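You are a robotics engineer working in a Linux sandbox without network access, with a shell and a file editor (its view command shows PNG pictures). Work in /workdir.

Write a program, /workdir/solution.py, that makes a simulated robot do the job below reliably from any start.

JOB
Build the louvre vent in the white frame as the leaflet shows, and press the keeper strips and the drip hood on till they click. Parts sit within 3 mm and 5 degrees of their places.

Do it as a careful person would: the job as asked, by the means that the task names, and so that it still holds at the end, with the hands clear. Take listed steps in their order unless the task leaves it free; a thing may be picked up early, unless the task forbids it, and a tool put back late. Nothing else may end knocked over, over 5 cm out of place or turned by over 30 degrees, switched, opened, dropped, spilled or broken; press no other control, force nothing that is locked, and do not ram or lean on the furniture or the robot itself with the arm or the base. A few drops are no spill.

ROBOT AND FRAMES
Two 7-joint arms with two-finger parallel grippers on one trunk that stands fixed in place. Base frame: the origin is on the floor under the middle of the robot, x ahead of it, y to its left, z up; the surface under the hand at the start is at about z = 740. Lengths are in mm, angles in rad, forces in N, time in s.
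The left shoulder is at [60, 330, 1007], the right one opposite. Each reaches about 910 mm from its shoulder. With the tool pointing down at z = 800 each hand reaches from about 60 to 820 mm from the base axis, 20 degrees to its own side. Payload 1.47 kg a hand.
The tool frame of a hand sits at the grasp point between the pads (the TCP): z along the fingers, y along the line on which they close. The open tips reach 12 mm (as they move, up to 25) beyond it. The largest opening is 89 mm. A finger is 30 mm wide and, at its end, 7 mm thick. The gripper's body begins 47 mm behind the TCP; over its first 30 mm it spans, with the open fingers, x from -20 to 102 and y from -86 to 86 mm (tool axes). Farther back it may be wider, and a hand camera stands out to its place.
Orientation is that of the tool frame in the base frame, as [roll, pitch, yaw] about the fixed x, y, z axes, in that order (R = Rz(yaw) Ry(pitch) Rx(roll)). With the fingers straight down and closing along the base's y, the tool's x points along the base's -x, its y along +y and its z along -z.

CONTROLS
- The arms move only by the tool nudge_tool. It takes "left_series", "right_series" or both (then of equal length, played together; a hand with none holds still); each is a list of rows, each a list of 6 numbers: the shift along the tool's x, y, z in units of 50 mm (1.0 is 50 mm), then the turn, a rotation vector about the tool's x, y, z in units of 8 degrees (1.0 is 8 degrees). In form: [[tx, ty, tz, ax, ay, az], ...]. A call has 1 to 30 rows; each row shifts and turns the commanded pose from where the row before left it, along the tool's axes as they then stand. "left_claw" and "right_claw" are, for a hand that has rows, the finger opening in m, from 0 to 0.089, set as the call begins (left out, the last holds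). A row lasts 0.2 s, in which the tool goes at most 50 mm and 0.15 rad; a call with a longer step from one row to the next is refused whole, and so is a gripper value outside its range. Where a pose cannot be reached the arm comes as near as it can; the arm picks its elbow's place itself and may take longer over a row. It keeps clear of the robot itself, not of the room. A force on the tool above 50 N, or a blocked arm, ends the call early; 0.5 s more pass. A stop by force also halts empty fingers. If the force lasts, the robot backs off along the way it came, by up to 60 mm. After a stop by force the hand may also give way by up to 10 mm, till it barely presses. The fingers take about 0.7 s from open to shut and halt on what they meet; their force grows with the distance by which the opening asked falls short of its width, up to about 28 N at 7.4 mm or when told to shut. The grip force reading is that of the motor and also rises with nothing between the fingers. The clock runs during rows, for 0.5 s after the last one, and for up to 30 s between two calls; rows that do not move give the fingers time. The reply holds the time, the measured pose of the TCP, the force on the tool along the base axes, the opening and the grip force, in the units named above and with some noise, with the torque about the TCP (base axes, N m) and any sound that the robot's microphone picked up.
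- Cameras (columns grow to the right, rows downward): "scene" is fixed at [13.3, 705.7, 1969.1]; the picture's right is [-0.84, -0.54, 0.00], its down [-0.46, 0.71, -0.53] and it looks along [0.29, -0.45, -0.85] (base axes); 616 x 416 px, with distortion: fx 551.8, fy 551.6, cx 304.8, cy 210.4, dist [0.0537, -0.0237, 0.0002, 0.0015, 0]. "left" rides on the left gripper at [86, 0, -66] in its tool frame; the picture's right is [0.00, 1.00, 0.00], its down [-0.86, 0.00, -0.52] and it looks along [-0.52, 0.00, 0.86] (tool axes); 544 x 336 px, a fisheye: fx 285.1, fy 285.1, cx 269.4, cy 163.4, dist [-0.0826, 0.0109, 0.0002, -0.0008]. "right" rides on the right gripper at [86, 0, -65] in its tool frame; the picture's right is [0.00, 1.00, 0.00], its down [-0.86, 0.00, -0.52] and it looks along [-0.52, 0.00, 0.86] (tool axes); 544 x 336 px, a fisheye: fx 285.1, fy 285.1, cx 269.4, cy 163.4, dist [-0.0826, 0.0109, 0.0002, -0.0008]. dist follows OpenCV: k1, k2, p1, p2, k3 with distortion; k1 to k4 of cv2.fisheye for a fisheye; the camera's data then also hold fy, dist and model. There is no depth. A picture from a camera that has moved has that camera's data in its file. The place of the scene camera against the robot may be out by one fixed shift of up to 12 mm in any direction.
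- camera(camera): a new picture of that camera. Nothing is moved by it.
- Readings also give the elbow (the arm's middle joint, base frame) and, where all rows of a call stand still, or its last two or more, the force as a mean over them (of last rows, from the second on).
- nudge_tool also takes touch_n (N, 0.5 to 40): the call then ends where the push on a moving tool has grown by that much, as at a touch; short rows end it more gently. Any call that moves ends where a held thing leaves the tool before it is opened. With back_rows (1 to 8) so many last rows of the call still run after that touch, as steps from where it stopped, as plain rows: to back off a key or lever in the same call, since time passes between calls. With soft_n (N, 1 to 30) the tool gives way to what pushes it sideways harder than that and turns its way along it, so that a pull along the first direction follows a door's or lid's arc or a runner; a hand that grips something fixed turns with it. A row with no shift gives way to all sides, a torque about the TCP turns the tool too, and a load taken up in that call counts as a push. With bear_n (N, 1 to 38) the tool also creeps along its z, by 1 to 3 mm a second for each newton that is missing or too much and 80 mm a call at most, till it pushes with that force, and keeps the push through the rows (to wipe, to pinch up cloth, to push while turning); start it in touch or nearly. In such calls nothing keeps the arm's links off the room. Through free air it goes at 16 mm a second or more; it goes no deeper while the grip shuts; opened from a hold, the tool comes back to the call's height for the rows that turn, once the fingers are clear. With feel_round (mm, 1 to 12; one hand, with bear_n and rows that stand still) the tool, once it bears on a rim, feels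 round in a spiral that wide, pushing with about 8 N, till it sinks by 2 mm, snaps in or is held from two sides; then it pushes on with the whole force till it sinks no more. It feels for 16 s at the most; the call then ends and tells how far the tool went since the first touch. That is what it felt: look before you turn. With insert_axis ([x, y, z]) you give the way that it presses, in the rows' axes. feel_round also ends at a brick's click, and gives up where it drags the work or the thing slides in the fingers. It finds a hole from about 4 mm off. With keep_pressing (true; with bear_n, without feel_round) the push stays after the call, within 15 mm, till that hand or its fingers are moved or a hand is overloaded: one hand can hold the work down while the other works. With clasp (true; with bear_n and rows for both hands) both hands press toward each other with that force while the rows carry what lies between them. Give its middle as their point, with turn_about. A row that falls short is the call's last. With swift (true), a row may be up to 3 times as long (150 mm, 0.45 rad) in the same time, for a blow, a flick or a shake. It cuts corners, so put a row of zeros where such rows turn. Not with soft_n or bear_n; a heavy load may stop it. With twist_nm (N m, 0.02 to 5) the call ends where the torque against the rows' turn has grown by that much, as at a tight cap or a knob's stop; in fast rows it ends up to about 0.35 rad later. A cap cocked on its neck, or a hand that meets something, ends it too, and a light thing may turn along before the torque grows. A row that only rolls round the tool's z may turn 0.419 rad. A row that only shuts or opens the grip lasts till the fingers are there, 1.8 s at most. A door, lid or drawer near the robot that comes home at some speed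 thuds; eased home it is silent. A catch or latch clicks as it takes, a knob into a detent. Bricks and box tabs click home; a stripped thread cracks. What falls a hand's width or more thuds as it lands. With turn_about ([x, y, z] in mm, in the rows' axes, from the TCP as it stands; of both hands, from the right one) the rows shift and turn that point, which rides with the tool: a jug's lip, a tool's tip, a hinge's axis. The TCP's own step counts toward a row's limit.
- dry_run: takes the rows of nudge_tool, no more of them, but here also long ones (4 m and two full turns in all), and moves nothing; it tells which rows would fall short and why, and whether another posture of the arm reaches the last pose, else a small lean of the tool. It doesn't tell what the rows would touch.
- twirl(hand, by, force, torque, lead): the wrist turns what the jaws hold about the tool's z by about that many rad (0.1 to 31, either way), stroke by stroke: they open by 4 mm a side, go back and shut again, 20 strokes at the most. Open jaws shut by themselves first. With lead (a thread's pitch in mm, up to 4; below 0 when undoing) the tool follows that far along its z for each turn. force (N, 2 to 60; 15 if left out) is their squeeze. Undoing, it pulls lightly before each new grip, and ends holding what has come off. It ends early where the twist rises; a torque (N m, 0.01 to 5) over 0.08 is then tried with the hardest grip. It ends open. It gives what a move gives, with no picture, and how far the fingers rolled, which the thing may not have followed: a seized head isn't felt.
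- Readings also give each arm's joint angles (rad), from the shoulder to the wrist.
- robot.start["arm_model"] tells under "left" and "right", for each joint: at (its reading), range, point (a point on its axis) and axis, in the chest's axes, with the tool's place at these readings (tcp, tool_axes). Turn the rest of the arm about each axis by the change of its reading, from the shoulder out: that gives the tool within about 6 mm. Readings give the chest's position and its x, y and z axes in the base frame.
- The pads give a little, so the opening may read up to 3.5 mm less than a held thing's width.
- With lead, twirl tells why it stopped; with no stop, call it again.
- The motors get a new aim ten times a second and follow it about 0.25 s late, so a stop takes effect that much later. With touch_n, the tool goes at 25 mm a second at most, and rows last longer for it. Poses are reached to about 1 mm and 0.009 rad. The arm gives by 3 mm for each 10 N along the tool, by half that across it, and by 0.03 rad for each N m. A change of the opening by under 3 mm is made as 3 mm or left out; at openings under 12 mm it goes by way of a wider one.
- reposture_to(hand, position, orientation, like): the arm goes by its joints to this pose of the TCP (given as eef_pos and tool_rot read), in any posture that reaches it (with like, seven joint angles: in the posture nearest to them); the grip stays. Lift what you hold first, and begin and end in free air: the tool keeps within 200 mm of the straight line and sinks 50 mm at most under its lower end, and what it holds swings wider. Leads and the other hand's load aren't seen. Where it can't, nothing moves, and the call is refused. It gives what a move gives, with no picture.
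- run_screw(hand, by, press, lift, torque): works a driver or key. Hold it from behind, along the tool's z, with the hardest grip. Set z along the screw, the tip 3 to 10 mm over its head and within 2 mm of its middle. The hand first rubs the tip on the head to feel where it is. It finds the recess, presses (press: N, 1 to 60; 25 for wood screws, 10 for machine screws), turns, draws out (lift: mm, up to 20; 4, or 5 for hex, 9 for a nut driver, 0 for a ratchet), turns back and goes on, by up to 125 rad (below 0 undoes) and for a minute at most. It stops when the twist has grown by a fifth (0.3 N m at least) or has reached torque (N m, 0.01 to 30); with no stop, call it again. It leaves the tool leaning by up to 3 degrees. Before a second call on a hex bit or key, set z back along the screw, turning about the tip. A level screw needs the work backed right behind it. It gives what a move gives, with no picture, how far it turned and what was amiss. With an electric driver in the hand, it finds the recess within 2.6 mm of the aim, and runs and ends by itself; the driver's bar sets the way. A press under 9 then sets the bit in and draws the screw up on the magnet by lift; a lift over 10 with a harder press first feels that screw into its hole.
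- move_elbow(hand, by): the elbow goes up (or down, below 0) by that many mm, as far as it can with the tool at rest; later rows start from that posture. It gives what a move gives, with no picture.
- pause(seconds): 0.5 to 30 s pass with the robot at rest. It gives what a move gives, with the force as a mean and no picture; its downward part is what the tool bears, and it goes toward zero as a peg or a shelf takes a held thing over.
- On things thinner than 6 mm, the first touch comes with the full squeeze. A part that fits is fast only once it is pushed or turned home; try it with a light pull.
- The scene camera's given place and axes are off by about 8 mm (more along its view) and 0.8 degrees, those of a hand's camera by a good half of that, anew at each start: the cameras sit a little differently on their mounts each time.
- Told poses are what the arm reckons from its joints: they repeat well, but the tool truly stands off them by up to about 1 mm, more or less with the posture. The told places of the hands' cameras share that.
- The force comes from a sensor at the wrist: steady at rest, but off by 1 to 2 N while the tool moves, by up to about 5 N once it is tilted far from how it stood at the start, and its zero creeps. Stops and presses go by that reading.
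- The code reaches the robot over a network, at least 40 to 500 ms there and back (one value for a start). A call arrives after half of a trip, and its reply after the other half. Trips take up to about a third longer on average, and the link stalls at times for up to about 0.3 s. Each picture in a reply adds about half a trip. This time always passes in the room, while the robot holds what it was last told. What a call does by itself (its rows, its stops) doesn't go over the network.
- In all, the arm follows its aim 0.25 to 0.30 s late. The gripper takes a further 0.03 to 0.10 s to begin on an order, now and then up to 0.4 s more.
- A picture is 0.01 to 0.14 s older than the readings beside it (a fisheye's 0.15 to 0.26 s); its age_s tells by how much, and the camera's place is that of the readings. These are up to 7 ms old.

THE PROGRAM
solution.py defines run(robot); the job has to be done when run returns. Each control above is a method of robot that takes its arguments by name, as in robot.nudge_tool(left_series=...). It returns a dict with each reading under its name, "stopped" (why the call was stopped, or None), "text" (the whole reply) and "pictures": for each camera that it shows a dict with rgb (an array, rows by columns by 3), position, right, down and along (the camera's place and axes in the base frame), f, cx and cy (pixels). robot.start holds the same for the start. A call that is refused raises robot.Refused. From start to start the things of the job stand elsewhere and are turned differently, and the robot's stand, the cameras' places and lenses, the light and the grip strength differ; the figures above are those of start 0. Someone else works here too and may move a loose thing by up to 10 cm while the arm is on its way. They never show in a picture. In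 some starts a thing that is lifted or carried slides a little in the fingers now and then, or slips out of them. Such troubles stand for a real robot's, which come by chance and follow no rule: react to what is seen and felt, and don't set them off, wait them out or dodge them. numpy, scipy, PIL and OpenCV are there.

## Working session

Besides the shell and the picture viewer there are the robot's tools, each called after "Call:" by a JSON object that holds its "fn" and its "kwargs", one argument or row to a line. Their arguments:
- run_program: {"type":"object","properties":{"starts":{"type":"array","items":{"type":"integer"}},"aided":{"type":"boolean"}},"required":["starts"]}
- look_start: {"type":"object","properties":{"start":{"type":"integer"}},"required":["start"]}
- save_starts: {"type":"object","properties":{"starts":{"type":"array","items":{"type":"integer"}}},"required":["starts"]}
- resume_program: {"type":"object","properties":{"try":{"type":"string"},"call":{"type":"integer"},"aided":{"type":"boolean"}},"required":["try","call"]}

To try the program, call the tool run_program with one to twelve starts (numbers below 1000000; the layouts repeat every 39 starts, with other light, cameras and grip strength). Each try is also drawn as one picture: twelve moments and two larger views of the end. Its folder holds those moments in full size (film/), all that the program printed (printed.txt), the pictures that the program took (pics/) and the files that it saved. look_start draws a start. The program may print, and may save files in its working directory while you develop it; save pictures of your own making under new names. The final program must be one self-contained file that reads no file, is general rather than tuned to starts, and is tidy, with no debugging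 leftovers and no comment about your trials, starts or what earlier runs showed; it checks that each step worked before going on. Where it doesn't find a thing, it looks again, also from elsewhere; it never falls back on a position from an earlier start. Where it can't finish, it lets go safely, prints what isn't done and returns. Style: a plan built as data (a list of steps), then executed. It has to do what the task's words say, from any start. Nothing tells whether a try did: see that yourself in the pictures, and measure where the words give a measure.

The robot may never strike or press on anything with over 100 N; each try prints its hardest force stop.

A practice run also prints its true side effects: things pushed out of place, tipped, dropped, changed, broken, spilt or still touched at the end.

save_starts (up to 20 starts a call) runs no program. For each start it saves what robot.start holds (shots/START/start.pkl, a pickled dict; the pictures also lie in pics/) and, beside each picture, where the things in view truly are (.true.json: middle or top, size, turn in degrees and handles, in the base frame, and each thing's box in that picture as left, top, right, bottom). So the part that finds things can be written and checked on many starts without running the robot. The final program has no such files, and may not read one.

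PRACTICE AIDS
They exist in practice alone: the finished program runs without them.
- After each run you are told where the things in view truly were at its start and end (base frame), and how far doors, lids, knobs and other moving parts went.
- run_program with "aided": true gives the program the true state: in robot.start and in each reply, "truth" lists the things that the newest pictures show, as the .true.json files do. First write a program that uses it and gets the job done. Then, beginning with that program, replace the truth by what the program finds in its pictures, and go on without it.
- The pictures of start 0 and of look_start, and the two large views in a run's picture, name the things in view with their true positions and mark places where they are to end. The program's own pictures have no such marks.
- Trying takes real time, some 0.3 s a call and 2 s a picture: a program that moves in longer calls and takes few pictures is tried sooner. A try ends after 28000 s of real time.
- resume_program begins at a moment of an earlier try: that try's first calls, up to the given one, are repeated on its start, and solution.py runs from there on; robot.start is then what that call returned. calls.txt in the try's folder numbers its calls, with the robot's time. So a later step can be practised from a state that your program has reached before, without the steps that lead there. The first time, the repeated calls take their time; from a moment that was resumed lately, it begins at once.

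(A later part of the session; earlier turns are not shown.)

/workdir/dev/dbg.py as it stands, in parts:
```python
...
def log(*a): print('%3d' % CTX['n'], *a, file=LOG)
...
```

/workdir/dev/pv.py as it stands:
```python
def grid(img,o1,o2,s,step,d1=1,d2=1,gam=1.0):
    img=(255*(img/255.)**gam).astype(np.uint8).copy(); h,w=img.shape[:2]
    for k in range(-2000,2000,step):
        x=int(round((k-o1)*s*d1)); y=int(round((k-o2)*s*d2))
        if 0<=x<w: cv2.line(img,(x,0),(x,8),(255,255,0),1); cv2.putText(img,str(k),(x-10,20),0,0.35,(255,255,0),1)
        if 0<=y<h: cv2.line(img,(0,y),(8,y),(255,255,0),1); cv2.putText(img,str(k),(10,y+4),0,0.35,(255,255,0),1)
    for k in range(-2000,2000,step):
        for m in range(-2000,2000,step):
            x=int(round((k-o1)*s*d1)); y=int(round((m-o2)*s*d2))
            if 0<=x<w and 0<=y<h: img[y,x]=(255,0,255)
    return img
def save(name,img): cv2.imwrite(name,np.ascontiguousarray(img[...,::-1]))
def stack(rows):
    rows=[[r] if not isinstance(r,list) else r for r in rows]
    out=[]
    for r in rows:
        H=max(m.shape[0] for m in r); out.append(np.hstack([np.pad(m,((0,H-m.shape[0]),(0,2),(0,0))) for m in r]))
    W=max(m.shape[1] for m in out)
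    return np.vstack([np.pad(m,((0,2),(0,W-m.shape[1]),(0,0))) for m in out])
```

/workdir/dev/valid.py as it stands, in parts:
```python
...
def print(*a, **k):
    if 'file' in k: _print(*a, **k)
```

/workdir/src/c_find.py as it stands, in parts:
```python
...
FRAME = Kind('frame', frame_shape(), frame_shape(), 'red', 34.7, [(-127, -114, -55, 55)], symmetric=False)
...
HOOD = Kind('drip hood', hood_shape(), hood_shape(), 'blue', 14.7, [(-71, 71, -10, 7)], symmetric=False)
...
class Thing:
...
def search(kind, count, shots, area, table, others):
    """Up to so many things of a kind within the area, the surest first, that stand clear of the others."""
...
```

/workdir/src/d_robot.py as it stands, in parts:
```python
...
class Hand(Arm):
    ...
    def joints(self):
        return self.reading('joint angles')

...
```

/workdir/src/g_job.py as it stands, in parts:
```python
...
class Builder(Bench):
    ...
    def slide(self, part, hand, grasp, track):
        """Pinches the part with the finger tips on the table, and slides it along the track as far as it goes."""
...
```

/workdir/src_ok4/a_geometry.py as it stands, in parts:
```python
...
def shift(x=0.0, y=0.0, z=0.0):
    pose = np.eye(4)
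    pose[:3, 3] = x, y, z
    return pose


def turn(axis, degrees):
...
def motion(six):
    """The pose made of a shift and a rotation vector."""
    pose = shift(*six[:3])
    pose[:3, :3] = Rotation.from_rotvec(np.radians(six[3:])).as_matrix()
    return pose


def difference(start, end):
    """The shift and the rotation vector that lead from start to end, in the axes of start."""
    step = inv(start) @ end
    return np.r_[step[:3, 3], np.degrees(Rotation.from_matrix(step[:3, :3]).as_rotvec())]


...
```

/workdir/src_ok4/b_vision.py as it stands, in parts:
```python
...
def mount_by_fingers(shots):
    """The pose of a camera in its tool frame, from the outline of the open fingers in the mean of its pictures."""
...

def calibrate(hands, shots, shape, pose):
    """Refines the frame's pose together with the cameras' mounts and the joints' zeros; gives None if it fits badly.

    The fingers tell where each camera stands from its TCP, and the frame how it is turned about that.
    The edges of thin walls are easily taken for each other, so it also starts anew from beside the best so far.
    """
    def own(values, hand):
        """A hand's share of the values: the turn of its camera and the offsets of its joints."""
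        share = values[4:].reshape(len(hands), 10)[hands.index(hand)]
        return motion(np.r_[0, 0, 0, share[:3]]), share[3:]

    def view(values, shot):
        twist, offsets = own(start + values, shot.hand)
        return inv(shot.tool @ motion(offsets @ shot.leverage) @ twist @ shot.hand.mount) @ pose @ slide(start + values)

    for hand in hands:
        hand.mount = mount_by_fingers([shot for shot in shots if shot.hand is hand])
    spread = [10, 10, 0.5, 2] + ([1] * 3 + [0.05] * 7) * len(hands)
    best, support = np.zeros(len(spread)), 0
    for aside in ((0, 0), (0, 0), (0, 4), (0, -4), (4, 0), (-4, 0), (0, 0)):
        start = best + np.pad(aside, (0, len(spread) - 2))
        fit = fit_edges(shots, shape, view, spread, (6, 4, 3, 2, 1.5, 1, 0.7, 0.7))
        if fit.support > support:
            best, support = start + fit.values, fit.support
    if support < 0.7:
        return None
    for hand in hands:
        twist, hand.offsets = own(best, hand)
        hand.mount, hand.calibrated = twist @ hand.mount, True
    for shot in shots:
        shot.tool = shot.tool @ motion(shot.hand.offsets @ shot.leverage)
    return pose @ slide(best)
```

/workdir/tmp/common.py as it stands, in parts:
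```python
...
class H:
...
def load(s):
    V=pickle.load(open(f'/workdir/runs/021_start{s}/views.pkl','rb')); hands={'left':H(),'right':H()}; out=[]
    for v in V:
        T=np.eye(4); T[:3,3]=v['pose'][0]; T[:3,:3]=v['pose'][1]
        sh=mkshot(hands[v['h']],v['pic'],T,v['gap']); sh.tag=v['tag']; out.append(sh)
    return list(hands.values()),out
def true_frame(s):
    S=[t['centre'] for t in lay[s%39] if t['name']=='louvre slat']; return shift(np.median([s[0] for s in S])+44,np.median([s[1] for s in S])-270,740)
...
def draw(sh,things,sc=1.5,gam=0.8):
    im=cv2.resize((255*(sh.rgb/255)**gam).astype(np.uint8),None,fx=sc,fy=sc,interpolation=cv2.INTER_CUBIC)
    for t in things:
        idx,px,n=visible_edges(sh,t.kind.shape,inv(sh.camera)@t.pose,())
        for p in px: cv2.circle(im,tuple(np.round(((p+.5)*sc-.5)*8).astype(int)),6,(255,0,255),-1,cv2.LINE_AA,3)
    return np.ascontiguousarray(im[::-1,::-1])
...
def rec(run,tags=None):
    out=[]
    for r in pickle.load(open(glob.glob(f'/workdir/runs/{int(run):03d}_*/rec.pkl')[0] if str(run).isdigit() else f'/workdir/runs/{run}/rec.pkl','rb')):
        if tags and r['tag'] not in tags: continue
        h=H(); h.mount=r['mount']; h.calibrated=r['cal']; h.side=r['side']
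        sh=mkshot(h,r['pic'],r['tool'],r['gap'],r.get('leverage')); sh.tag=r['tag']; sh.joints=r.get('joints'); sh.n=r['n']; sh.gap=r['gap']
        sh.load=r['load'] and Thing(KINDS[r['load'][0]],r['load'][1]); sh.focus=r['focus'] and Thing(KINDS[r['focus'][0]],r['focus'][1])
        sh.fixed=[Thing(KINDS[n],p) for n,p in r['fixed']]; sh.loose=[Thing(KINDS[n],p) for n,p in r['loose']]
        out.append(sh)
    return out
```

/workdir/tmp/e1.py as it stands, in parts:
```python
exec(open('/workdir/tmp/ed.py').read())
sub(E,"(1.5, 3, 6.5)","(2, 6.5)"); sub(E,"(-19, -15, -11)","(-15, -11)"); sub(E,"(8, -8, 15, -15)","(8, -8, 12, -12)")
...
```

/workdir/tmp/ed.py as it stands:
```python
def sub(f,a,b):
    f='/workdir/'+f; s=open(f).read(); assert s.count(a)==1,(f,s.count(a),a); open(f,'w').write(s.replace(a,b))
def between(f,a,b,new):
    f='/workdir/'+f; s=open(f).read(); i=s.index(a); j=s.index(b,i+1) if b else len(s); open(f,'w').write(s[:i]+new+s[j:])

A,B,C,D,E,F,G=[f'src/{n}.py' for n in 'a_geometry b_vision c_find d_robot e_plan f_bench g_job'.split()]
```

```bash
cd /workdir; export OMP_NUM_THREADS=1 OPENBLAS_NUM_THREADS=1; cat > tmp/e.py <<'E'
exec(open('/workdir/tmp/ed.py').read())
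between(B,"def calibrate(",None,'''def calibrate(hands, shots, shape, pose):
    """Refines the frame's pose together with the cameras' mounts and the joints' zeros; gives None if it fits badly.

    The fingers tell where each camera stands from its TCP, and the frame how it is turned about that.
    The edges of thin walls are easily taken for each other, so it first tries many places, with the joints as told.
    """
    def own(values, hand):
        """A hand's share of the values: the turn of its camera and the offsets of its joints."""
        share = values[4:].reshape(len(hands), -1)[hands.index(hand)]
        return motion(np.r_[0, 0, 0, share[:3]]), np.pad(share[3:], (0, 10 - len(share)))

    def refined(start, pictures, joints, widths):
        def view(values, shot):
            twist, offsets = own(values, shot.hand)
            return inv(shot.tool @ motion(offsets @ shot.leverage) @ twist @ shot.hand.mount) @ start @ slide(values)

        fit = fit_edges(pictures, shape, view, [10, 10, 0.5, 2] + ([1] * 3 + [0.05] * joints) * len(hands), widths)
        return start @ slide(fit.values), fit

    for hand in hands:
        hand.mount = mount_by_fingers([shot for shot in shots if shot.hand is hand])
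    for asides in (itertools.product((0, 8, -8, 16, -16), (0, 8, -8)), ((0, 0), (0, 4), (0, -4), (4, 0), (-4, 0))):
        trials = [refined(pose @ shift(*aside), shots[1::2], 0, (7, 5, 3, 2, 1)) for aside in asides]
        pose = max(trials, key=lambda trial: trial[1].support)[0]
    pose, fit = refined(pose, shots, 7, (6, 4, 3, 2, 1.5, 1, 0.7, 0.7))
    if fit.support < 0.76:
        return None
    for hand in hands:
        twist, hand.offsets = own(fit.values, hand)
        hand.mount, hand.calibrated = twist @ hand.mount, True
    for shot in shots:
        shot.tool = shot.tool @ motion(shot.hand.offsets @ shot.leverage)
    return pose
''')
E
python3 tmp/e.py; cat > tmp/c2.py <<'E'
exec(open('/workdir/tmp/common.py').read())
import re
_fit=fit_edges; FITS=[]
def fit_edges(*a,**k):
    r=_fit(*a,**k); FITS.append(r); return r
rng=np.random.default_rng(int(os.environ.get('SEED',0)))
for run in sys.argv[1:]:
    s=int(run.split('start')[1]); shots=[x for x in rec(run) if not x.hand.calibrated]
    hands={'right':H(),'left':H()}
    for x in shots: x.hand=hands[x.hand.side]
    l=[l for l in open(f'/workdir/runs/{run}/log.txt') if 'search frame' in l][0]
    x,y,z,a=map(float,re.search(r'\((\S+) (\S+) (\S+)\|(\S+?)\)',l).groups())
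    P=shift(x,y,z)@turn('z',a); T=true_frame(s)@shift(1)
    if 'SEED' in os.environ: P=T@slide(rng.uniform(-1,1,4)*[20,13,0,4])
    t=time.time(); Q=calibrate(list(hands.values()),shots,FRAME.shape,P)
    print(run,difference(T,P)[[0,1,5]].round(0),'->',Q is not None and difference(T,Q)[[0,1,2,5]],'sup %.2f'%FITS[-1].support,np.sort([f.support for f in FITS[-21:-6]])[::-1][[0,1,3,6,14]],'off %.2f'%abs(FITS[-1].values[4:].reshape(2,10)[:,3:]).max(),'%.0fs'%(time.time()-t),flush=True)
E
(python3 tmp/c2.py $(ls runs | grep ^045) > tmp/o1 2>&1 &  SEED=1 python3 tmp/c2.py $(ls runs | grep ^042) > tmp/o2 2>&1; wait); cat tmp/o1 tmp/o2
```

```text
045_start119 [-14.   1.  -2.] -> [-0.22 -0.15 -0.3  -0.04] sup 0.90 [0.89 0.89 0.68 0.63 0.4 ] off 0.05 19s
045_start122 [-1. -2. -0.] -> [-0.1  -0.2  -0.42 -0.1 ] sup 0.91 [0.89 0.89 0.88 0.68 0.41] off 0.08 19s
045_start124 [-8. -7. -1.] -> [-0.26 -0.57 -0.1  -0.02] sup 0.85 [0.81 0.8  0.62 0.6  0.37] off 0.08 19s
045_start127 [ 4. -5. -0.] -> [ 0.16 -0.11 -0.01 -0.1 ] sup 0.90 [0.86 0.82 0.71 0.6  0.36] off 0.12 20s
045_start129 [-1. -3. -1.] -> [-0.31 -0.02 -0.34 -0.02] sup 0.84 [0.84 0.84 0.63 0.59 0.34] off 0.09 20s
045_start132 [-2.  4. -0.] -> [-0.25 -0.05 -0.13 -0.01] sup 0.91 [0.89 0.89 0.89 0.69 0.42] off 0.09 19s
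045_start134 [-14.   2.   1.] -> [ 0.33 -0.19 -0.02 -0.08] sup 0.87 [0.86 0.86 0.73 0.61 0.37] off 0.06 20s
045_start135 [-1. -5. -0.] -> [-0.08 -0.44 -0.32  0.01] sup 0.91 [0.89 0.89 0.77 0.64 0.43] off 0.10 21s
045_start136 [-6. -5. -0.] -> [ 0.06 -0.23 -0.13 -0.04] sup 0.86 [0.84 0.84 0.83 0.64 0.4 ] off 0.03 20s
045_start149 [ -0. -10.  -4.] -> [-0.12 -0.15  0.14 -0.07] sup 0.90 [0.87 0.79 0.59 0.47 0.38] off 0.11 20s
045_start151 [-5. -2.  0.] -> [-0.15  0.22 -0.19 -0.02] sup 0.90 [0.84 0.83 0.74 0.6  0.42] off 0.11 21s
045_start155 [-5. -1. -0.] -> [-0.05  0.11 -0.12 -0.02] sup 0.88 [0.86 0.84 0.64 0.56 0.4 ] off 0.08 19s
042_start110 [ 0. 12.  4.] -> [-0.14 -0.04 -0.06  0.03] sup 0.89 [0.79 0.67 0.58 0.46 0.38] off 0.10 18s
042_start39 [-8. -2. -1.] -> [-0.21  0.34 -0.23  0.07] sup 0.86 [0.82 0.82 0.66 0.53 0.37] off 0.12 19s
042_start42 [  2. -12.   0.] -> [ 0.06 -0.   -0.19 -0.03] sup 0.89 [0.87 0.86 0.62 0.54 0.38] off 0.26 20s
042_start43 [-7.  7. -0.] -> [ 0.34 -0.09 -0.09 -0.02] sup 0.86 [0.8  0.79 0.62 0.53 0.36] off 0.10 19s
042_start48 [-15.  -3.  -2.] -> [-0.02 -0.28  0.06  0.01] sup 0.88 [0.86 0.86 0.74 0.63 0.37] off 0.11 18s
042_start49 [10. -6.  4.] -> [-0.05  0.28 -0.19 -0.03] sup 0.90 [0.88 0.77 0.65 0.53 0.36] off 0.12 20s
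042_start50 [18.  6. -2.] -> [-0.25 -0.3  -0.28 -0.03] sup 0.91 [0.9  0.9  0.65 0.54 0.38] off 0.11 20s
042_start52 [-14.  12.  -3.] -> [-0.12 -0.2  -0.05 -0.12] sup 0.90 [0.86 0.85 0.55 0.5  0.31] off 0.09 19s
042_start53 [5. 7. 3.] -> [-0.24  0.25 -0.25  0.02] sup 0.91 [0.89 0.89 0.65 0.56 0.36] off 0.07 19s
042_start57 [-18.   1.  -4.] -> [ 0.01  0.13 -0.05  0.01] sup 0.90 [0.87 0.76 0.6  0.54 0.38] off 0.11 20s
042_start77 [ 6.  9. -2.] -> [-0.16 -0.2  -0.13 -0.04] sup 0.87 [0.84 0.82 0.59 0.46 0.31] off 0.08 19s
042_start80 [14.  0.  2.] -> [-0.31 -0.41 -0.22 -0.09] sup 0.92 [0.81 0.8  0.65 0.64 0.43] off 0.21 18s
```

```bash
cd /workdir; echo "### 155"; grep -n "" runs/045_start155/log.txt | sed -n '/press the drip hood/,$p' | cut -c1-190 | head -60; echo "### 136";  grep -n "" runs/045_start136/log.txt | sed -n '/keeper strip onto the right/,$p' | cut -c1-190 | head -24
```

```text
### 155
115:460 == press the drip hood onto the far wall t 826.3
116:460  plan (737.5 -292.2 739.8|92.0) right grasp(0 0 26|lean 0 -0|yaw -0) (486.9 -249.9 739.8|-0.0) 1.4s
117:466  confirm True [-0.09 -0.32  0.    0.  ] sup [0.92 0.35 0.33 0.3  0.5  0.31 0.32] 0.93 166
118:475  slid to (491.3 -249.9 739.8|0.2) gap 18.4
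119:475  plan (491.3 -249.9 739.8|0.2) left grasp(-57 0 17|lean -15 0|yaw -0) lean 12 0.5s
120:481  confirm True [0.45 4.29 0.   0.13] sup [0.96 0.96 0.62 0.55 0.46 0.38 0.42] 0.46 178
121:489  picked gap 24.8 grip 27.7
122:492  measure load [-3.21  0.71 -5.15  2.49  2.77  0.11] sup [0.97 0.97 0.91] gap 24.8
123:497    at [-0.71 -0.3  -0.45] F [ 0.1   0.88 -0.19] M [ 40. -12.  -8.]
124:497  lead_in -> None [-0.71 -0.3  -0.45] F [ 1.1  1.1 -0.8]
125:513     STOP stopped in row 2 (left hand): the arm was blocked; the commanded pose is now the measured one
126:514    bear [  0.   0. -38.] 9 [[-4, 3, 27], [-2, 2, 29], [-4, 3, 31], [0, 0, 0]]
127:515   stroke 38 N short 0.5 [ 0.  -7.5 14.7]
128:528     STOP stopped in row 2 (left hand): the arm was blocked; the commanded pose is now the measured one
129:529    bear [  0.   0. -38.] 9 [[-3, 2, 26], [-4, 2, 29], [-3, 2, 31], [0, 0, 2]]
130:530   stroke 38 N short 0.4 [45.  -7.5 14.7]
131:543     STOP stopped in row 2 (left hand): the arm was blocked; the commanded pose is now the measured one
132:544    bear [  0.   0. -38.] 9 [[-4, 2, 27], [-4, 2, 30], [-2, 2, 31], [0, 0, 2]]
133:545   stroke 38 N short -0.0 [-45.   -7.5  14.7]
134:550   stroke 0 N short 0.5 [ 0.  -7.5 14.7]
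135:550    TROUBLE in attempt the drip hood is not in its seat
136:550 == press the drip hood onto the far wall t 993.4
137:550  plan (782.1 35.0 788.4|-90.0) None
138:561 search drip hood 3 0.1s 
139:592     other posture [-0.27  0.04  0.19  2.13  0.12  0.83  2.46] [-0.08  0.04  0.    2.13  0.13  0.83  2.46]
140:600 search drip hood 12 1.7s 0.32(810.9 55.1 739.8|-89.8) 0.25(624.0 633.9 739.8|-89.2) 0.22(710.6 703.6 739.8|90.1)
141:600  plan (810.9 55.1 739.8|-89.8) None
142:600  plan (624.0 633.9 739.8|-89.2) left grasp(7 0 29|lean 45 -0|yaw 180) (624.0 633.9 739.8|-114.2) 1.7s
143:604  confirm True [46.82  4.5   0.   -1.03] sup [0.38 0.58 0.54 0.37 0.55 0.38 0.43] 0.41 138
144:604  plan (629.2 587.2 739.8|-90.2) left grasp(7 0 29|lean 45 -0|yaw 180) (629.2 587.2 739.8|-65.2) 1.7s
145:608  confirm True [ 0.25 12.95  0.    0.17] sup [0.56 0.58 0.44 0.65 0.59 0.45 0.44] 0.57 123
146:608  plan (642.1 586.9 739.8|-90.0) left grasp(7 0 29|lean 45 -0|yaw 180) (642.1 586.9 739.8|-115.0) 2.0s
147:613  confirm True [-28.79  -5.73   0.     0.08] sup [0.48 0.4  0.62 0.5  0.6  0.4  0.4 ] 0.45 138
148:613  plan (636.4 615.7 739.8|-89.9) left grasp(7 0 29|lean 45 -0|yaw 180) (636.4 615.7 739.8|-114.9) 2.3s
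149:617  confirm True [20.52  3.72  0.   -0.09] sup [0.48 0.6  0.39 0.43 0.43 0.47 0.45] 0.52 138
150:617    TROUBLE in approach no drip hood is to be found within reach
151:617 == press the drip hood onto the far wall t 1115.6
152:648     other posture [-0.27  0.04  0.19  2.13  0.12  0.83  2.46] [-0.15  0.04  0.07  2.13  0.13  0.83  2.46]
153:656 search drip hood 12 2.3s 0.36(810.8 52.1 739.8|-90.3) 0.23(623.4 636.2 739.8|-88.4) 0.22(800.3 649.4 739.8|89.7)
154:656  plan (810.8 52.1 739.8|-90.3) None
155:656  plan (623.4 636.2 739.8|-88.4) left grasp(7 0 29|lean 45 -0|yaw 180) (623.4 636.2 739.8|-113.4) 2.2s
156:660  confirm True [48.88 -5.86  0.   -1.65] sup [0.39 0.57 0.59 0.34 0.6  0.44 0.58] 0.44 138
157:660  plan (618.8 587.2 739.8|-90.1) left grasp(7 0 29|lean 45 -0|yaw 180) (618.8 587.2 739.8|-65.1) 2.2s
158:664  confirm False [41.84 -0.6   0.    0.29] sup [0.49 0.41 0.43 0.48 0.4  0.37 0.46] 0.48 123
159:664    TROUBLE in approach no drip hood is to be found within reach
160:664 == press the drip hood onto the far wall t 1212.6
161:667     other posture [ 0.22  0.04 -0.2   2.14  0.12  0.82  2.57] [ 0.11  0.04 -0.08  2.14  0.11  0.82  2.58]
162:695     other posture [-0.27  0.04  0.19  2.13  0.12  0.83  2.46] [-0.14  0.04  0.06  2.13  0.13  0.84  2.46]
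163:703 search drip hood 12 1.9s 0.32(810.6 50.5 739.8|-89.3) 0.23(624.1 631.6 739.8|-88.8) 0.21(781.4 622.2 739.8|89.9)
164:703  plan (810.6 50.5 739.8|-89.3) None
165:703  plan (624.1 631.6 739.8|-88.8) left grasp(7 0 29|lean 45 -0|yaw 180) (624.1 631.6 739.8|-113.8) 1.9s
166:707  confirm True [43.95  3.39  0.   -1.27] sup [0.57 0.59 0.57 0.41 0.58 0.4  0.58] 0.42 138
167:707  plan (628.4 587.8 739.8|-90.0) left grasp(7 0 29|lean 45 -0|yaw 180) (628.4 587.8 739.8|-65.0) 1.9s
168:711  confirm True [ 0.04  2.7   0.   -0.  ] sup [0.54 0.6  0.45 0.41 0.54 0.5  0.4 ] 0.52 123
169:717    TROUBLE in slide something keeps the hand from the drip hood
170:717 == press the drip hood onto the far wall t 1317.9
171:717  plan (631.2 587.7 739.8|-90.0) left grasp(7 0 29|lean 45 -0|yaw 180) (631.2 587.7 739.8|-65.0) 1.9s
172:722  confirm True [ 0.17  9.89  0.   -0.08] sup [0.56 0.45 0.56 0.63 0.45 0.45 0.48] 0.58 123
173:722  plan (641.0 587.5 739.8|-90.1) left grasp(7 0 29|lean 45 -0|yaw 180) (641.0 587.5 739.8|-115.1) 1.7s
174:727  confirm True [-25.07  -4.12   0.     0.27] sup [0.49 0.39 0.59 0.48 0.52 0.39 0.38] 0.47 138
### 136
102:411 == press a keeper strip onto the right comb t 738.0
103:411  plan (706.0 286.4 739.9|89.9) left grasp(0 0 28|lean 0 -0|yaw -0) lean 0 0.8s
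104:416  confirm True [-0.06  0.05  0.   -0.  ] sup [0.91 0.5  0.91 0.49 0.42 0.91 0.91] 0.93 173
105:421    TROUBLE in pick_up the part is not in the fingers
106:422 == press a keeper strip onto the right comb t 754.4
107:422  plan (705.9 286.4 739.9|89.9) left grasp(0 0 28|lean 0 -0|yaw -0) lean 0 0.9s
108:427  confirm False [-21.2   -6.47   0.    -0.99] sup [0.32 0.33 0.34 0.32 0.28 0.29 0.32] 0.28 173
109:436 search keeper strip 3 0.2s 0.94(796.6 291.9 739.9|88.8) 0.31(795.3 230.2 739.9|88.7)
110:436  plan (796.6 291.9 739.9|88.8) left grasp(7 0 29|lean 45 -0|yaw 180) (796.6 291.9 739.9|113.8) 1.8s
111:439  confirm True [0.02 0.32 0.   0.  ] sup [0.86 0.53 0.86 0.53 0.39 0.69 0.86] 0.90 169
112:448  slid to (797.0 292.0 739.9|113.9) gap 19.1
113:448  plan (797.0 292.0 739.9|113.9) left grasp(3 0 32|lean 30 -0|yaw 180) lean 0 0.3s
114:453  confirm True [-1.43 -0.23  0.   -1.25] sup [0.93 0.54 0.93 0.54 0.41 0.45 0.93] 0.53 173
115:460     STOP stopped in row 5 (left hand): the held thing left the tool; the commanded pose is now the measured one
116:460    TROUBLE in pick_up the left hand was stopped: stopped in row 5 (left hand): the held thing left the tool; the commanded pose is now the measured one
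117:461 == press a keeper strip onto the right comb t 823.5
118:461  plan (797.8 290.7 739.9|112.6) left grasp(3 0 32|lean 30 -0|yaw 180) lean 0 0.3s
119:465  confirm True [ 5.07  1.52  0.   -5.18] sup [0.41 0.41 0.39 0.42 0.38 0.36 0.66] 0.31 173
120:465  plan (794.5 294.8 739.9|107.4) left grasp(3 0 32|lean 30 -0|yaw 180) lean 0 0.3s
121:468  confirm True [ 0.83  0.24  0.   -0.  ] sup [0.7  0.47 0.45 0.48 0.51 0.39 0.4 ] 0.58 173
122:473    TROUBLE in pick_up something keeps the hand from the keeper strip
123:473 == press a keeper strip onto the right comb t 841.3
124:473  plan (794.0 295.6 739.9|107.4) left grasp(3 0 32|lean 30 -0|yaw 180) lean 0 0.3s
125:478  confirm True [-8.12 -0.32  0.   -0.  ] sup [0.62 0.51 0.5  0.51 0.5  0.41 0.37] 0.59 173
```

```bash
cd /workdir; for d in runs/04[025]_start*; do s=${d##*start}; echo -n "${d#runs/} L$((s%39)): "; sed -n '/press the drip hood/,$p' $d/log.txt | grep "bear" | head -2 | sed 's/.*-38.\]//' | tr '\n' ' '; sed -n '/press the drip hood/,$p' $d/log.txt | grep -c "snap\|click"; done; echo; grep -n "" runs/045_start151/log.txt | sed -n '/keeper strip onto the left/,$p' | cut -c1-170 | head -24
```

```text
040_start110 L32: 0
040_start43 L4: 0
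040_start45 L6:  5 [[-8, 3, 19], [-8, 2, 24], [-5, 2, 26], [-1, -1, 1]] 1
040_start46 L7: 0
040_start47 L8:  5 [[-6, -4, 17], [-6, -4, 22], [-5, -4, 25], [0, 0, 0]] 1
040_start51 L12:  12 [[-3, 2, 34], [-3, 1, 35], [0, 0, 35], [-1, 0, 0]]  11 [[-2, 1, 32], [-2, 2, 34], [-2, 1, 35], [-1, 1, 1]] 1
040_start54 L15:  5 [[-8, 4, 19], [-8, 4, 25], [-7, 2, 26], [0, -1, 0]] 1
040_start58 L19:  6 [[-6, 3, 19], [-4, 2, 23], [-5, 2, 26], [0, 0, 0]] 1
040_start66 L27:  5 [[-8, 3, 16], [-6, 1, 21], [-5, 1, 24], [-1, -1, 0]] 1
040_start73 L34:  6 [[-6, -2, 20], [-7, -2, 23], [-8, -3, 26], [0, 0, -1]] 1
040_start77 L38: 0
040_start80 L2: 0
042_start110 L32: 0
042_start39 L0:  5 [[-9, 4, 21], [-6, 2, 24], [-6, 2, 27], [0, 0, 0]] 1
042_start42 L3:  5 [[-7, 4, 16], [-6, 4, 21], [-5, 4, 24], [0, 0, -1]] 1
042_start43 L4:  5 [[-4, 2, 16], [-8, 4, 23], [-4, 3, 26], [1, 0, 0]] 1
042_start48 L9:  5 [[-7, -4, 18], [-6, -3, 22], [-5, -4, 26], [0, -1, 0]] 1
042_start49 L10: 0
042_start50 L11:  4 [[-4, 2, 11], [-6, 4, 19], [-8, 4, 25], [0, 0, 0]] 1
042_start52 L13:  5 [[-5, -3, 17], [-7, -3, 24], [-5, -3, 26], [0, 0, 1]] 1
042_start53 L14:  5 [[-7, 2, 19], [-8, 3, 24], [-6, 3, 28], [0, 0, 0]] 1
042_start57 L18:  5 [[-4, 2, 15], [-6, 4, 22], [-6, 3, 25], [0, 0, 0]] 1
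042_start77 L38: 561    TROUBLE in bear the left hand was stopped: stopped in row 2 (left hand): the arm was blocked; the commanded pose is now the measured one 0
042_start80 L2: 0
045_start119 L2: 0
045_start122 L5:  5 [[-7, 2, 18], [-8, 4, 24], [-7, 2, 27], [-1, 0, 0]] 1
045_start124 L7:  6 [[-7, -3, 19], [-4, -3, 22], [-5, -2, 25], [0, 0, 0]] 1
045_start127 L10:  5 [[-5, -2, 15], [-7, -3, 21], [-8, -4, 26], [0, 0, 0]] 1
045_start129 L12:  5 [[-5, 3, 15], [-7, 3, 22], [-7, 3, 26], [0, 0, 0]] 1
045_start132 L15:  5 [[-6, 2, 17], [-7, 3, 23], [-5, 3, 25], [0, 0, 0]] 1
045_start134 L17: 0
045_start135 L18:  5 [[-4, 1, 15], [-6, 3, 21], [-8, 2, 26], [0, -1, 0]] 1
045_start136 L19: 0
045_start149 L32:  6 [[-8, 3, 19], [-6, 2, 23], [-5, 2, 25], [0, 0, 0]] 1
045_start151 L34: 0
045_start155 L38:  9 [[-4, 3, 27], [-2, 2, 29], [-4, 3, 31], [0, 0, 0]]  9 [[-3, 2, 26], [-4, 2, 29], [-3, 2, 31], [0, 0, 2]] 0

94:373 == press a keeper strip onto the left comb t 701.7
95:373  plan (709.3 230.7 739.7|85.9) left grasp(0 0 28|lean -0 -0|yaw 180) lean 0 0.9s
96:378  confirm True [-0.06  0.09  0.    0.  ] sup [0.95 0.46 0.95 0.46 0.28 0.95 0.95] 0.91 173
97:385     STOP stopped in row 4 (left hand): the held thing left the tool; the commanded pose is now the measured one
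98:385    TROUBLE in pick_up the left hand was stopped: stopped in row 4 (left hand): the held thing left the tool; the commanded pose is now the measured one
99:386 == press a keeper strip onto the left comb t 723.2
100:386  plan (709.2 230.7 739.7|85.9) left grasp(0 0 28|lean -0 -0|yaw 180) lean 0 0.9s
101:390  confirm False [-57.22  -3.06   0.     2.17] sup [0.26 0.19 0.23 0.22 0.21 0.22 0.21] 0.23 173
102:399 search keeper strip 3 0.2s 0.76(774.8 225.8 739.7|85.3) 0.27(769.0 155.3 739.7|85.3)
103:399  plan (774.8 225.8 739.7|85.3) left grasp(-7 0 29|lean -45 0|yaw -0) (774.8 225.8 739.7|60.3) 1.8s
104:403  confirm True [-5.64  0.03  0.    0.  ] sup [0.85 0.85 0.55 0.53 0.41 0.45 0.51] 0.85 159
105:412  slid to (775.2 223.7 739.7|60.3) gap 19.2
106:412  plan (775.2 223.7 739.7|60.3) left grasp(-3 0 32|lean -30 0|yaw -0) lean 0 0.4s
107:417  confirm True [ 5.67 -0.04  0.   -0.77] sup [0.81 0.46 0.53 0.33 0.67 0.42 0.5 ] 0.62 173
108:424  picked gap 18.9 grip 28.0
109:431    at [ 0.25 -0.6   3.41] F [ 0.  -0.1  0.5] M [ 40. -20.  10.]
110:439    bear [  0   0 -22] 8 [[-2, 0, 16], [-2, 0, 17], [-1, 0, 18], [-1, -1, 0]]
111:439  lead_in -> -19.981551420969215 [ 0.22 -1.    3.61] F [-0.8 -0.7  0. ]
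112:447    at [-0.25 -0.13  3.61] F [-0.3 -0.   0.9] M [  0. -70.   0.]
113:454    bear [  0   0 -22] 7 [[-3, 1, 16], [-1, 0, 16], [-2, 0, 18], [0, -1, 0]]
114:454  lead_in -> -69.99999255655828 [-0.19  0.16  3.11] F [ 0.1 -1.2 -0.4]
115:462    at [ 0.44 -0.3   3.43] F [-0.4 -0.   0.9] M [ 10. 110. -10.]
116:469    bear [  0   0 -22] 7 [[-3, 0, 15], [-2, 0, 16], [-2, 0, 18], [0, -1, -1]]
117:469  lead_in -> 110.0045999162463 [0.08 0.67 3.22] F [-0.3 -1.  -0.6]
```

```bash
cd /workdir; python3 - <<'E'
import glob,re
n=0
for d in sorted(glob.glob('runs/0[34]*_start*')):
    if int(d[5:8])<36 or int(d[5:8]) in (43,44): continue
    try: L=open(d+'/log.txt').read().split('\n')
    except: continue
    n+=1; out=[]
    for i,l in enumerate(L):
        if 'TROUBLE' in l and ('left the tool' in l or 'not in the fingers' in l) and 'slide' not in l:
            task=[x for x in L[:i] if '==' in x][-1]; k=re.search('screen|keeper|hood|slat|comb',task).group(0)
            nxt=[x for x in L[i:] if 'confirm' in x or 'search' in x][:1]
            r=re.search(r'row (\d+)',l)
            out.append('%s@%s:%s%s'%(k,l[:4].strip(),l.split()[3],'(r%s)'%r.group(1) if r else '(empty)' if 'fingers' in l else ''))
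    if out: print(d[5:],*out[:7])
print(n)
E
sed -n '378,390p' runs/045_start151/calls.txt | cut -c1-200
```

```text
037_start44 keeper@423:swing_to
040_start45 screen@94:pick_up(r4)
040_start46 screen@93:swing_to
040_start58 slat@188:pick_up(r4)
040_start66 hood@519:pick_up(r5) hood@542:pick_up(empty)
040_start73 slat@331:pick_up(r1) hood@498:pick_up(r4)
042_start110 keeper@367:pick_up(empty) keeper@380:pick_up(r4)
042_start42 slat@271:pick_up(r4)
042_start43 keeper@402:pick_up(r4)
042_start48 comb@122:pick_up(r4) comb@136:pick_up(r4)
042_start57 slat@347:pick_up(r4) slat@368:pick_up(r4) slat@389:pick_up(r4) hood@545:pick_up(empty)
045_start119 slat@188:pick_up(r1) slat@272:pick_up(empty)
045_start136 keeper@421:pick_up(empty) keeper@460:pick_up(r5)
045_start151 slat@240:pick_up(r4) keeper@385:pick_up(r4)
045_start155 comb@122:pick_up(r4)
46
378 708.8 s camera
379 710.5 s nudge_tool
380 713.2 s reposture_to
381 714.5 s nudge_tool
382 717.5 s nudge_tool
383 718.6 s nudge_tool
384 720.2 s nudge_tool
385 721.8 s nudge_tool
386 723.2 s nudge_tool
387 725.5 s nudge_tool
388 728.2 s reposture_to
389 729.5 s pause
390 729.7 s camera
```

```bash
cd /workdir; export OMP_NUM_THREADS=1; cat > tmp/q.py <<'E'
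exec(open('tmp/common.py').read())
ims=[]
for sh in rec('045_start151'):
    if sh.n in (378,390,403,417): ims.append(draw(sh,[],1.2))
for run,n in (('045_start155',492),('042_start77',None)):
    sh=[s for s in rec(run) if s.load and s.load.kind is HOOD][-1]
    ims.append(draw(sh,[Thing(HOOD,sh.tool@sh.load.pose)],1.2))
cv2.imwrite('tmp/a.png',np.vstack([np.hstack(ims[i:i+2]) for i in (0,2,4)])[...,::-1])
E
python3 tmp/q.py; grep "measure load" runs/04[025]_start*/log.txt | grep "gap 2[45]" | cut -c6-110
```

```text
040_start45/log.txt:502  measure load [ 0.11 -0.87  1.5  -4.16 -0.37 -0.27] sup [0.53 0.48 0.32] frame [-
040_start47/log.txt:505  measure load [ 1.76  1.32 -0.61  2.18 -0.16 -0.04] sup [0.78 0.79 0.76] frame [-
040_start51/log.txt:569  measure load [-1.76 -0.09 -2.09  3.86 -0.05  0.06] sup [0.94 0.95 0.96] frame [-
040_start51/log.txt:752  measure load [-1.17 -0.12 -1.04  4.81 -0.62 -0.09] sup [0.87 0.88 0.89] frame [-
040_start54/log.txt:478  measure load [ 0.02  0.57 -1.06  3.81  0.4  -0.15] sup [0.89 0.87 0.87] frame [-
040_start58/log.txt:580  measure load [-1.28  1.28 -3.22  3.69  1.38  0.27] sup [0.88 0.88 0.88] frame [-
040_start66/log.txt:581  measure load [ 0.63 -1.15  0.42 -3.11  0.57 -0.18] sup [0.67 0.63 0.55] frame [-
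040_start73/log.txt:526  measure load [ 0.27 -0.28 -7.11 -0.14  0.82  0.06] sup [0.78 0.71 0.78] frame [-
042_start39/log.txt:493  measure load [ 0.69  0.65 -1.67  4.01  0.44 -0.02] sup [0.82 0.82 0.82] gap 24.8
042_start42/log.txt:550  measure load [ 0.03  0.86 -2.32  6.43 -0.2  -0.08] sup [0.66 0.68 0.37] gap 24.8
042_start43/log.txt:488  measure load [ 0.53  0.71 -1.09  2.96  0.29 -0.09] sup [0.84 0.84 0.82] gap 24.8
042_start48/log.txt:557  measure load [ 1.18  0.51 -0.75  2.35 -0.58  0.12] sup [0.64 0.71 0.68] gap 24.8
042_start50/log.txt:455  measure load [-0.74  0.11  0.44  1.65  1.31  0.08] sup [0.74 0.54 0.63] gap 24.4
042_start52/log.txt:454  measure load [-0.17  0.51 -1.25  3.63  0.15  0.  ] sup [0.85 0.86 0.86] gap 24.8
042_start53/log.txt:475  measure load [ 0.2   0.29 -0.86  3.11 -0.24  0.18] sup [0.87 0.87 0.87] gap 24.8
042_start57/log.txt:586  measure load [-0.21  0.64 -1.32  3.58  0.24  0.08] sup [0.84 0.84 0.81] gap 24.8
042_start77/log.txt:540  measure load [-1.74  1.04 -2.59  3.12  0.78  0.18] sup [0.96 0.96 0.96] gap 24.9
045_start122/log.txt:491  measure load [ 0.22 -0.23 -0.86 -1.1   0.59  0.01] sup [0.59 0.58 0.36] gap 24.
045_start124/log.txt:474  measure load [-0.72 -0.42 -1.95  0.02 -0.93 -0.03] sup [0.9  0.9  0.81] gap 24.
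045_start127/log.txt:488  measure load [-1.35  0.21 -0.29  1.44  0.24 -0.04] sup [0.82 0.82 0.82] gap 24.
045_start129/log.txt:476  measure load [-1.42  0.58 -3.04  3.58  0.79 -0.09] sup [0.88 0.89 0.89] gap 24.
045_start132/log.txt:470  measure load [-0.4   0.6  -0.3   4.05  1.06  0.01] sup [0.84 0.83 0.82] gap 24.
045_start135/log.txt:472  measure load [-0.77 -0.97  0.71 -2.33 -0.09 -0.09] sup [0.73 0.57 0.53] gap 24.
045_start135/log.txt:482  measure load [-1.03 -1.32  1.07 -3.83 -0.04 -0.01] sup [0.76 0.61 0.53] gap 24.
045_start135/log.txt:492  measure load [-1.42 -1.02  0.74 -2.81  0.15 -0.15] sup [0.82 0.62 0.59] gap 24.
045_start135/log.txt:502  measure load [-1.28 -0.4  -0.32 -0.67  0.71 -0.24] sup [0.76 0.68 0.5 ] gap 24.
045_start149/log.txt:496  measure load [ 0.64  0.26  0.04  2.46 -0.38  0.07] sup [0.86 0.83 0.85] gap 24.
045_start155/log.txt:492  measure load [-3.21  0.71 -5.15  2.49  2.77  0.11] sup [0.97 0.97 0.91] gap 24.
```

View /workdir/tmp/a.png

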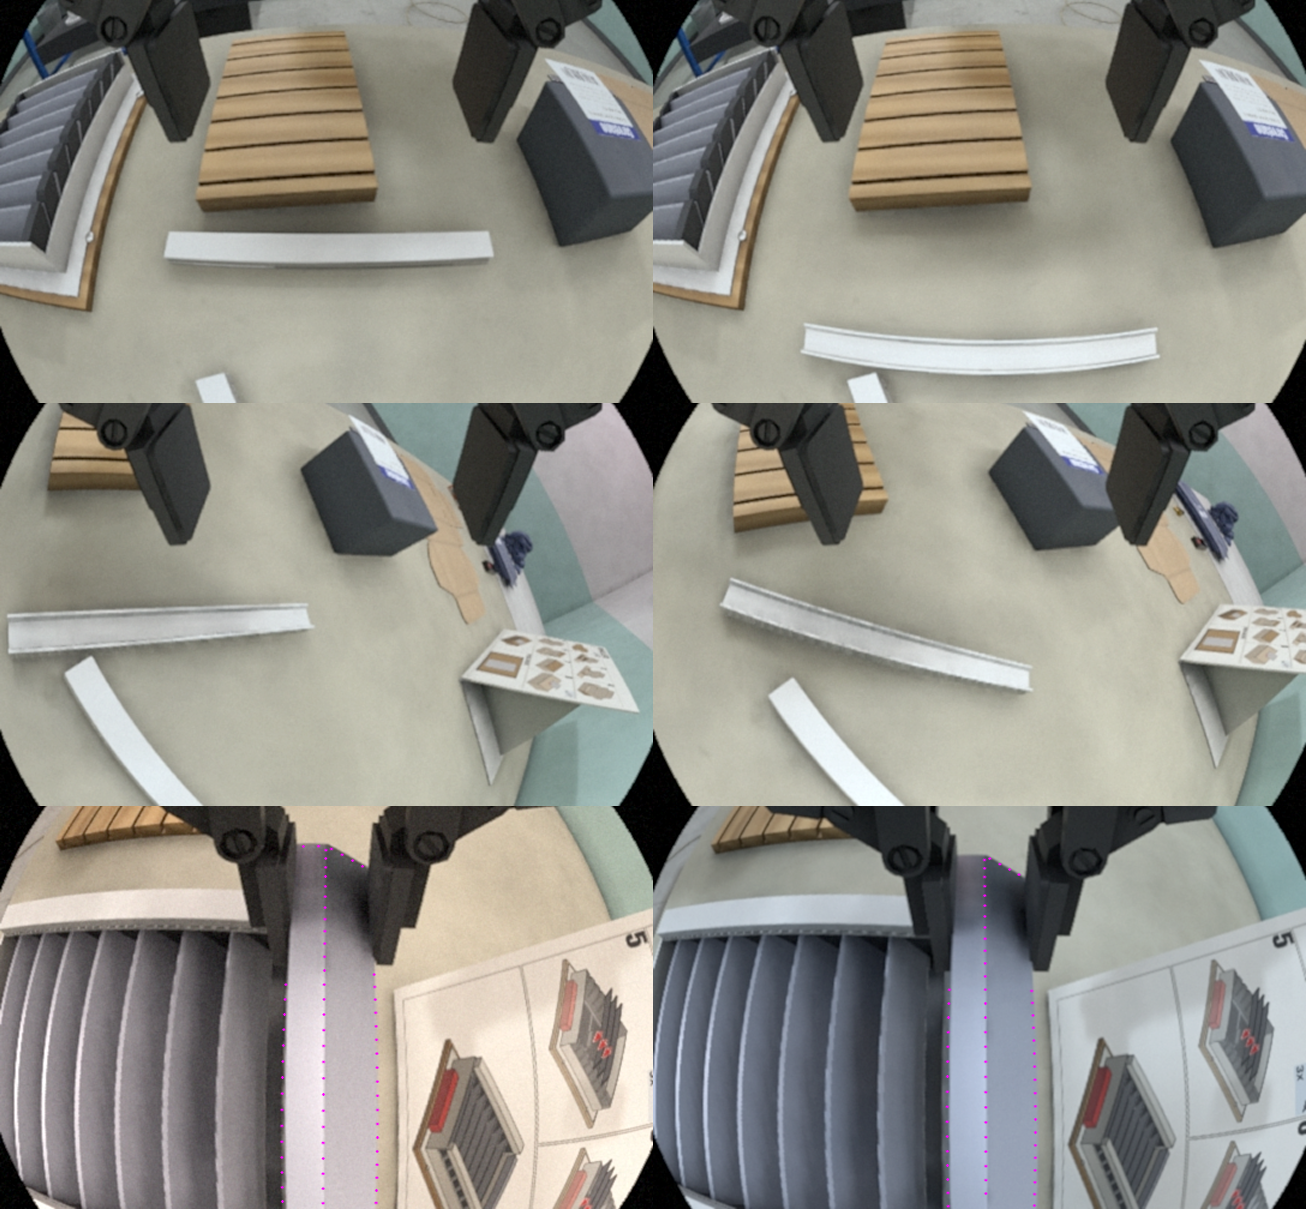

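```bash
cd /workdir; export OMP_NUM_THREADS=1; cat > tmp/q.py <<'E'
exec(open('tmp/common.py').read())
for d in sorted(glob.glob('runs/04[025]_start*')):
    run=d[5:]
    if not os.path.exists(d+'/rec.pkl'): continue
    S=[s for s in rec(run) if s.load and s.load.kind is HOOD and s.tag=='measure']
    for sh in S[:1]:
        load=sh.load; out=[]
        for play in ((2,1.5,3,5,2,0.5),(0.05,1.5,3,5,2,0.5)):
            starts=[load.pose@shift(z=-k) for k in (0,4,8)]
            fits=[fit_edges([sh],HOOD.shape,lambda v,_:inv(sh.hand.mount)@st@motion(v),play,(6,4,2,1,0.7)) for st in starts]
            b=np.argmax([f.support for f in fits]); out+=[difference(load.pose,starts[b]@motion(fits[b].values)).round(1),'%.2f'%fits[b].support]
        g=inv(load.pose); print(run[2:].replace('_start',':'),'g%d,%d'%(g[0,3],math.degrees(math.asin(g[0,2]))),*out)
E
python3 tmp/q.py;  sed -n '/press the drip hood/,$p' runs/045_start135/log.txt | cut -c1-150 | head -24
```

```text
0:45 g54,0 [ 0.6 -0.8  0.8 -4.  -0.7 -0.3] 0.53 [-0.  -0.5 -0.7 -3.6 -0.7  0.2] 0.58
0:47 g41,14 [ 0.9  1.3  0.3  2.2 -0.1 -0.1] 0.79 [ 0.   1.3  0.4  2.  -0.3 -0.1] 0.78
0:51 g-57,14 [-1.8  0.  -1.9  4.4  0.4 -0. ] 0.97 [-0.  -0.  -1.8  4.2  1.3 -0.1] 0.95
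0:54 g-45,0 [ 0.   0.6 -1.2  4.   0.  -0.1] 0.89 [ 0.   0.6 -1.   3.9  0.3 -0.2] 0.89
0:58 g-57,14 [-2.   1.4 -3.3  4.2  1.7  0.2] 0.91 [-0.   1.4 -2.9  4.1  2.5  0.2] 0.88
0:66 g-54,0 [-0.4 -0.1  0.4  2.   1.3 -0. ] 0.68 [-0.  -0.1  0.4  2.3  1.  -0. ] 0.72
0:73 g-39,-30 [-0.3  0.5  0.1  2.   0.9  0. ] 0.85 [-0.  -0.5 -7.9 -0.7  1.3  0.1] 0.78
2:39 g44,0 [-0.   0.6 -1.2  3.9 -0.3  0. ] 0.82 [-0.   0.6 -1.2  3.9 -0.3  0. ] 0.82
2:42 g-44,0 [-0.  -0.1  0.2  1.2  0.4 -0. ] 0.66 [ 0.  -0.1  0.2  1.1  0.4 -0. ] 0.66
2:43 g44,0 [ 0.   0.7 -1.5  3.   0.  -0.1] 0.84 [ 0.   0.7 -1.5  3.   0.  -0.1] 0.84
2:48 g41,14 [ 1.1  0.5 -0.1  2.3 -0.6  0.1] 0.67 [ 0.   0.5 -0.1  2.4 -0.7  0.1] 0.68
2:50 g44,0 [-0.5  0.1 -0.2  1.7  0.4  0.1] 0.70 [-0.   0.   0.   1.4  0.   0.1] 0.66
2:52 g45,0 [ 0.   0.5 -1.4  3.7  0.1  0. ] 0.86 [ 0.   0.5 -1.4  3.7  0.1  0. ] 0.86
2:53 g44,0 [-0.   0.3 -0.8  3.1 -0.4  0.2] 0.87 [-0.   0.3 -0.8  3.1 -0.4  0.2] 0.87
2:57 g-44,0 [-0.1  0.6 -0.9  3.6  0.5  0.1] 0.84 [-0.   0.7 -1.   3.7  0.6  0.1] 0.84
2:77 g-57,15 [-2.1  1.1 -2.7  3.4  0.4  0.1] 0.96 [-0.   1.1 -2.3  3.6  1.8  0.1] 0.94
5:122 g-54,0 [-0.2  0.3  0.5 -0.1 -0.1  0.3] 0.54 [-0.  -0.2 -0.6 -1.1  0.5  0. ] 0.58
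5:124 g-37,-44 [-0.3 -0.3 -0.6  0.4 -1.1 -0. ] 0.90 [-0.   0.1 -0.8  2.2  0.1 -0. ] 1.00
5:127 g-50,-15 [ 0.1  0.1  0.5  1.   0.5 -0. ] 0.83 [ 0.   0.1  0.4  1.2  0.5 -0. ] 0.82
5:129 g-57,15 [-1.8  0.7 -2.3  4.   0.7 -0.1] 0.88 [-0.   0.7 -2.1  4.   2.  -0.2] 0.90
5:132 g-44,0 [-0.   0.6 -0.5  4.   1.3  0. ] 0.82 [-0.   0.6 -0.5  4.   1.3  0. ] 0.82
5:135 g-53,0 [-0.3 -0.9  0.6 -2.2  0.1  0. ] 0.74 [-0.  -0.7  0.4 -2.   0.   0. ] 0.72
5:149 g41,14 [ 0.7  0.3  0.1  2.5 -0.3  0. ] 0.86 [ 0.   0.2  0.1  2.5 -0.3  0.1] 0.86
5:155 g-57,15 [-3.4  0.8 -4.8  2.8  2.8  0.1] 0.95 [-0.   0.8 -4.4  3.   4.3 -0. ] 0.94
439 == press the drip hood onto the far wall t 809.6
439  plan (705.6 -262.4 739.7|-86.4) right grasp(0 0 26|lean 0 -0|yaw -0) (387.0 -250.5 739.7|0.0) 4.0s
445  confirm True [-0.49  0.1   0.    0.  ] sup [0.86 0.41 0.86 0.41 0.46 0.86 0.86] 0.86 123
455  slid to (394.6 -247.0 739.7|-0.2) gap 17.2
455  plan (394.6 -247.0 739.7|-0.2) left grasp(-54 0 10|lean -0 -0|yaw 180) lean 0 1.0s
461  confirm True [0.68 4.93 0.   0.14] sup [0.64 0.95 0.64 0.49 0.44 0.4  0.44] 0.45 166
469  picked gap 24.4 grip 27.3
472  measure load [-0.77 -0.97  0.71 -2.33 -0.09 -0.09] sup [0.73 0.57 0.53] gap 24.4
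478    at [0.34 1.04 9.01] F [-0.2 -0.5  0.3] M [ 40. -50. -10.]
478  lead_in -> -50.00577383749382 [0.34 1.04 9.01] F [-0.7 -0.9  0.1]
482  measure load [-1.03 -1.32  1.07 -3.83 -0.04 -0.01] sup [0.76 0.61 0.53] gap 24.4
488    at [ 0.43 -0.76  5.96] F [ 0.1 -0.1 -0.2] M [ 0. 20. 10.]
488  lead_in -> 19.9999997916049 [ 0.43 -0.76  5.96] F [-0.4 -1.2 -0.3]
492  measure load [-1.42 -1.02  0.74 -2.81  0.15 -0.15] sup [0.82 0.62 0.59] gap 24.4
498    at [0.33 0.14 9.29] F [0.1 0.4 0.5] M [-40. -10.   0.]
498  lead_in -> -9.994225537320885 [0.33 0.14 9.29] F [-0.2 -1.3  0.2]
502  measure load [-1.28 -0.4  -0.32 -0.67  0.71 -0.24] sup [0.76 0.68 0.5 ] gap 24.8
507    at [-0.01  0.25  0.93] F [-0.3  0.3  0. ] M [ -60.  -50. -120.]
507  lead_in -> None [-0.01  0.25  0.93] F [ 0.  -0.9 -0.3]
518     heard: snap F [-7.6  2.5 26.1]
519    bear [  0.   0. -38.] 5 [[-4, 1, 15], [-6, 3, 21], [-8, 2, 26], [0, -1, 0]]
520   stroke 38 N short 1.0 [ 0.  -7.5 14.7]
525   stroke 0 N short 0.5 [ 0.  -7.5 14.7]
527 end: cpu 65 wall 568
```

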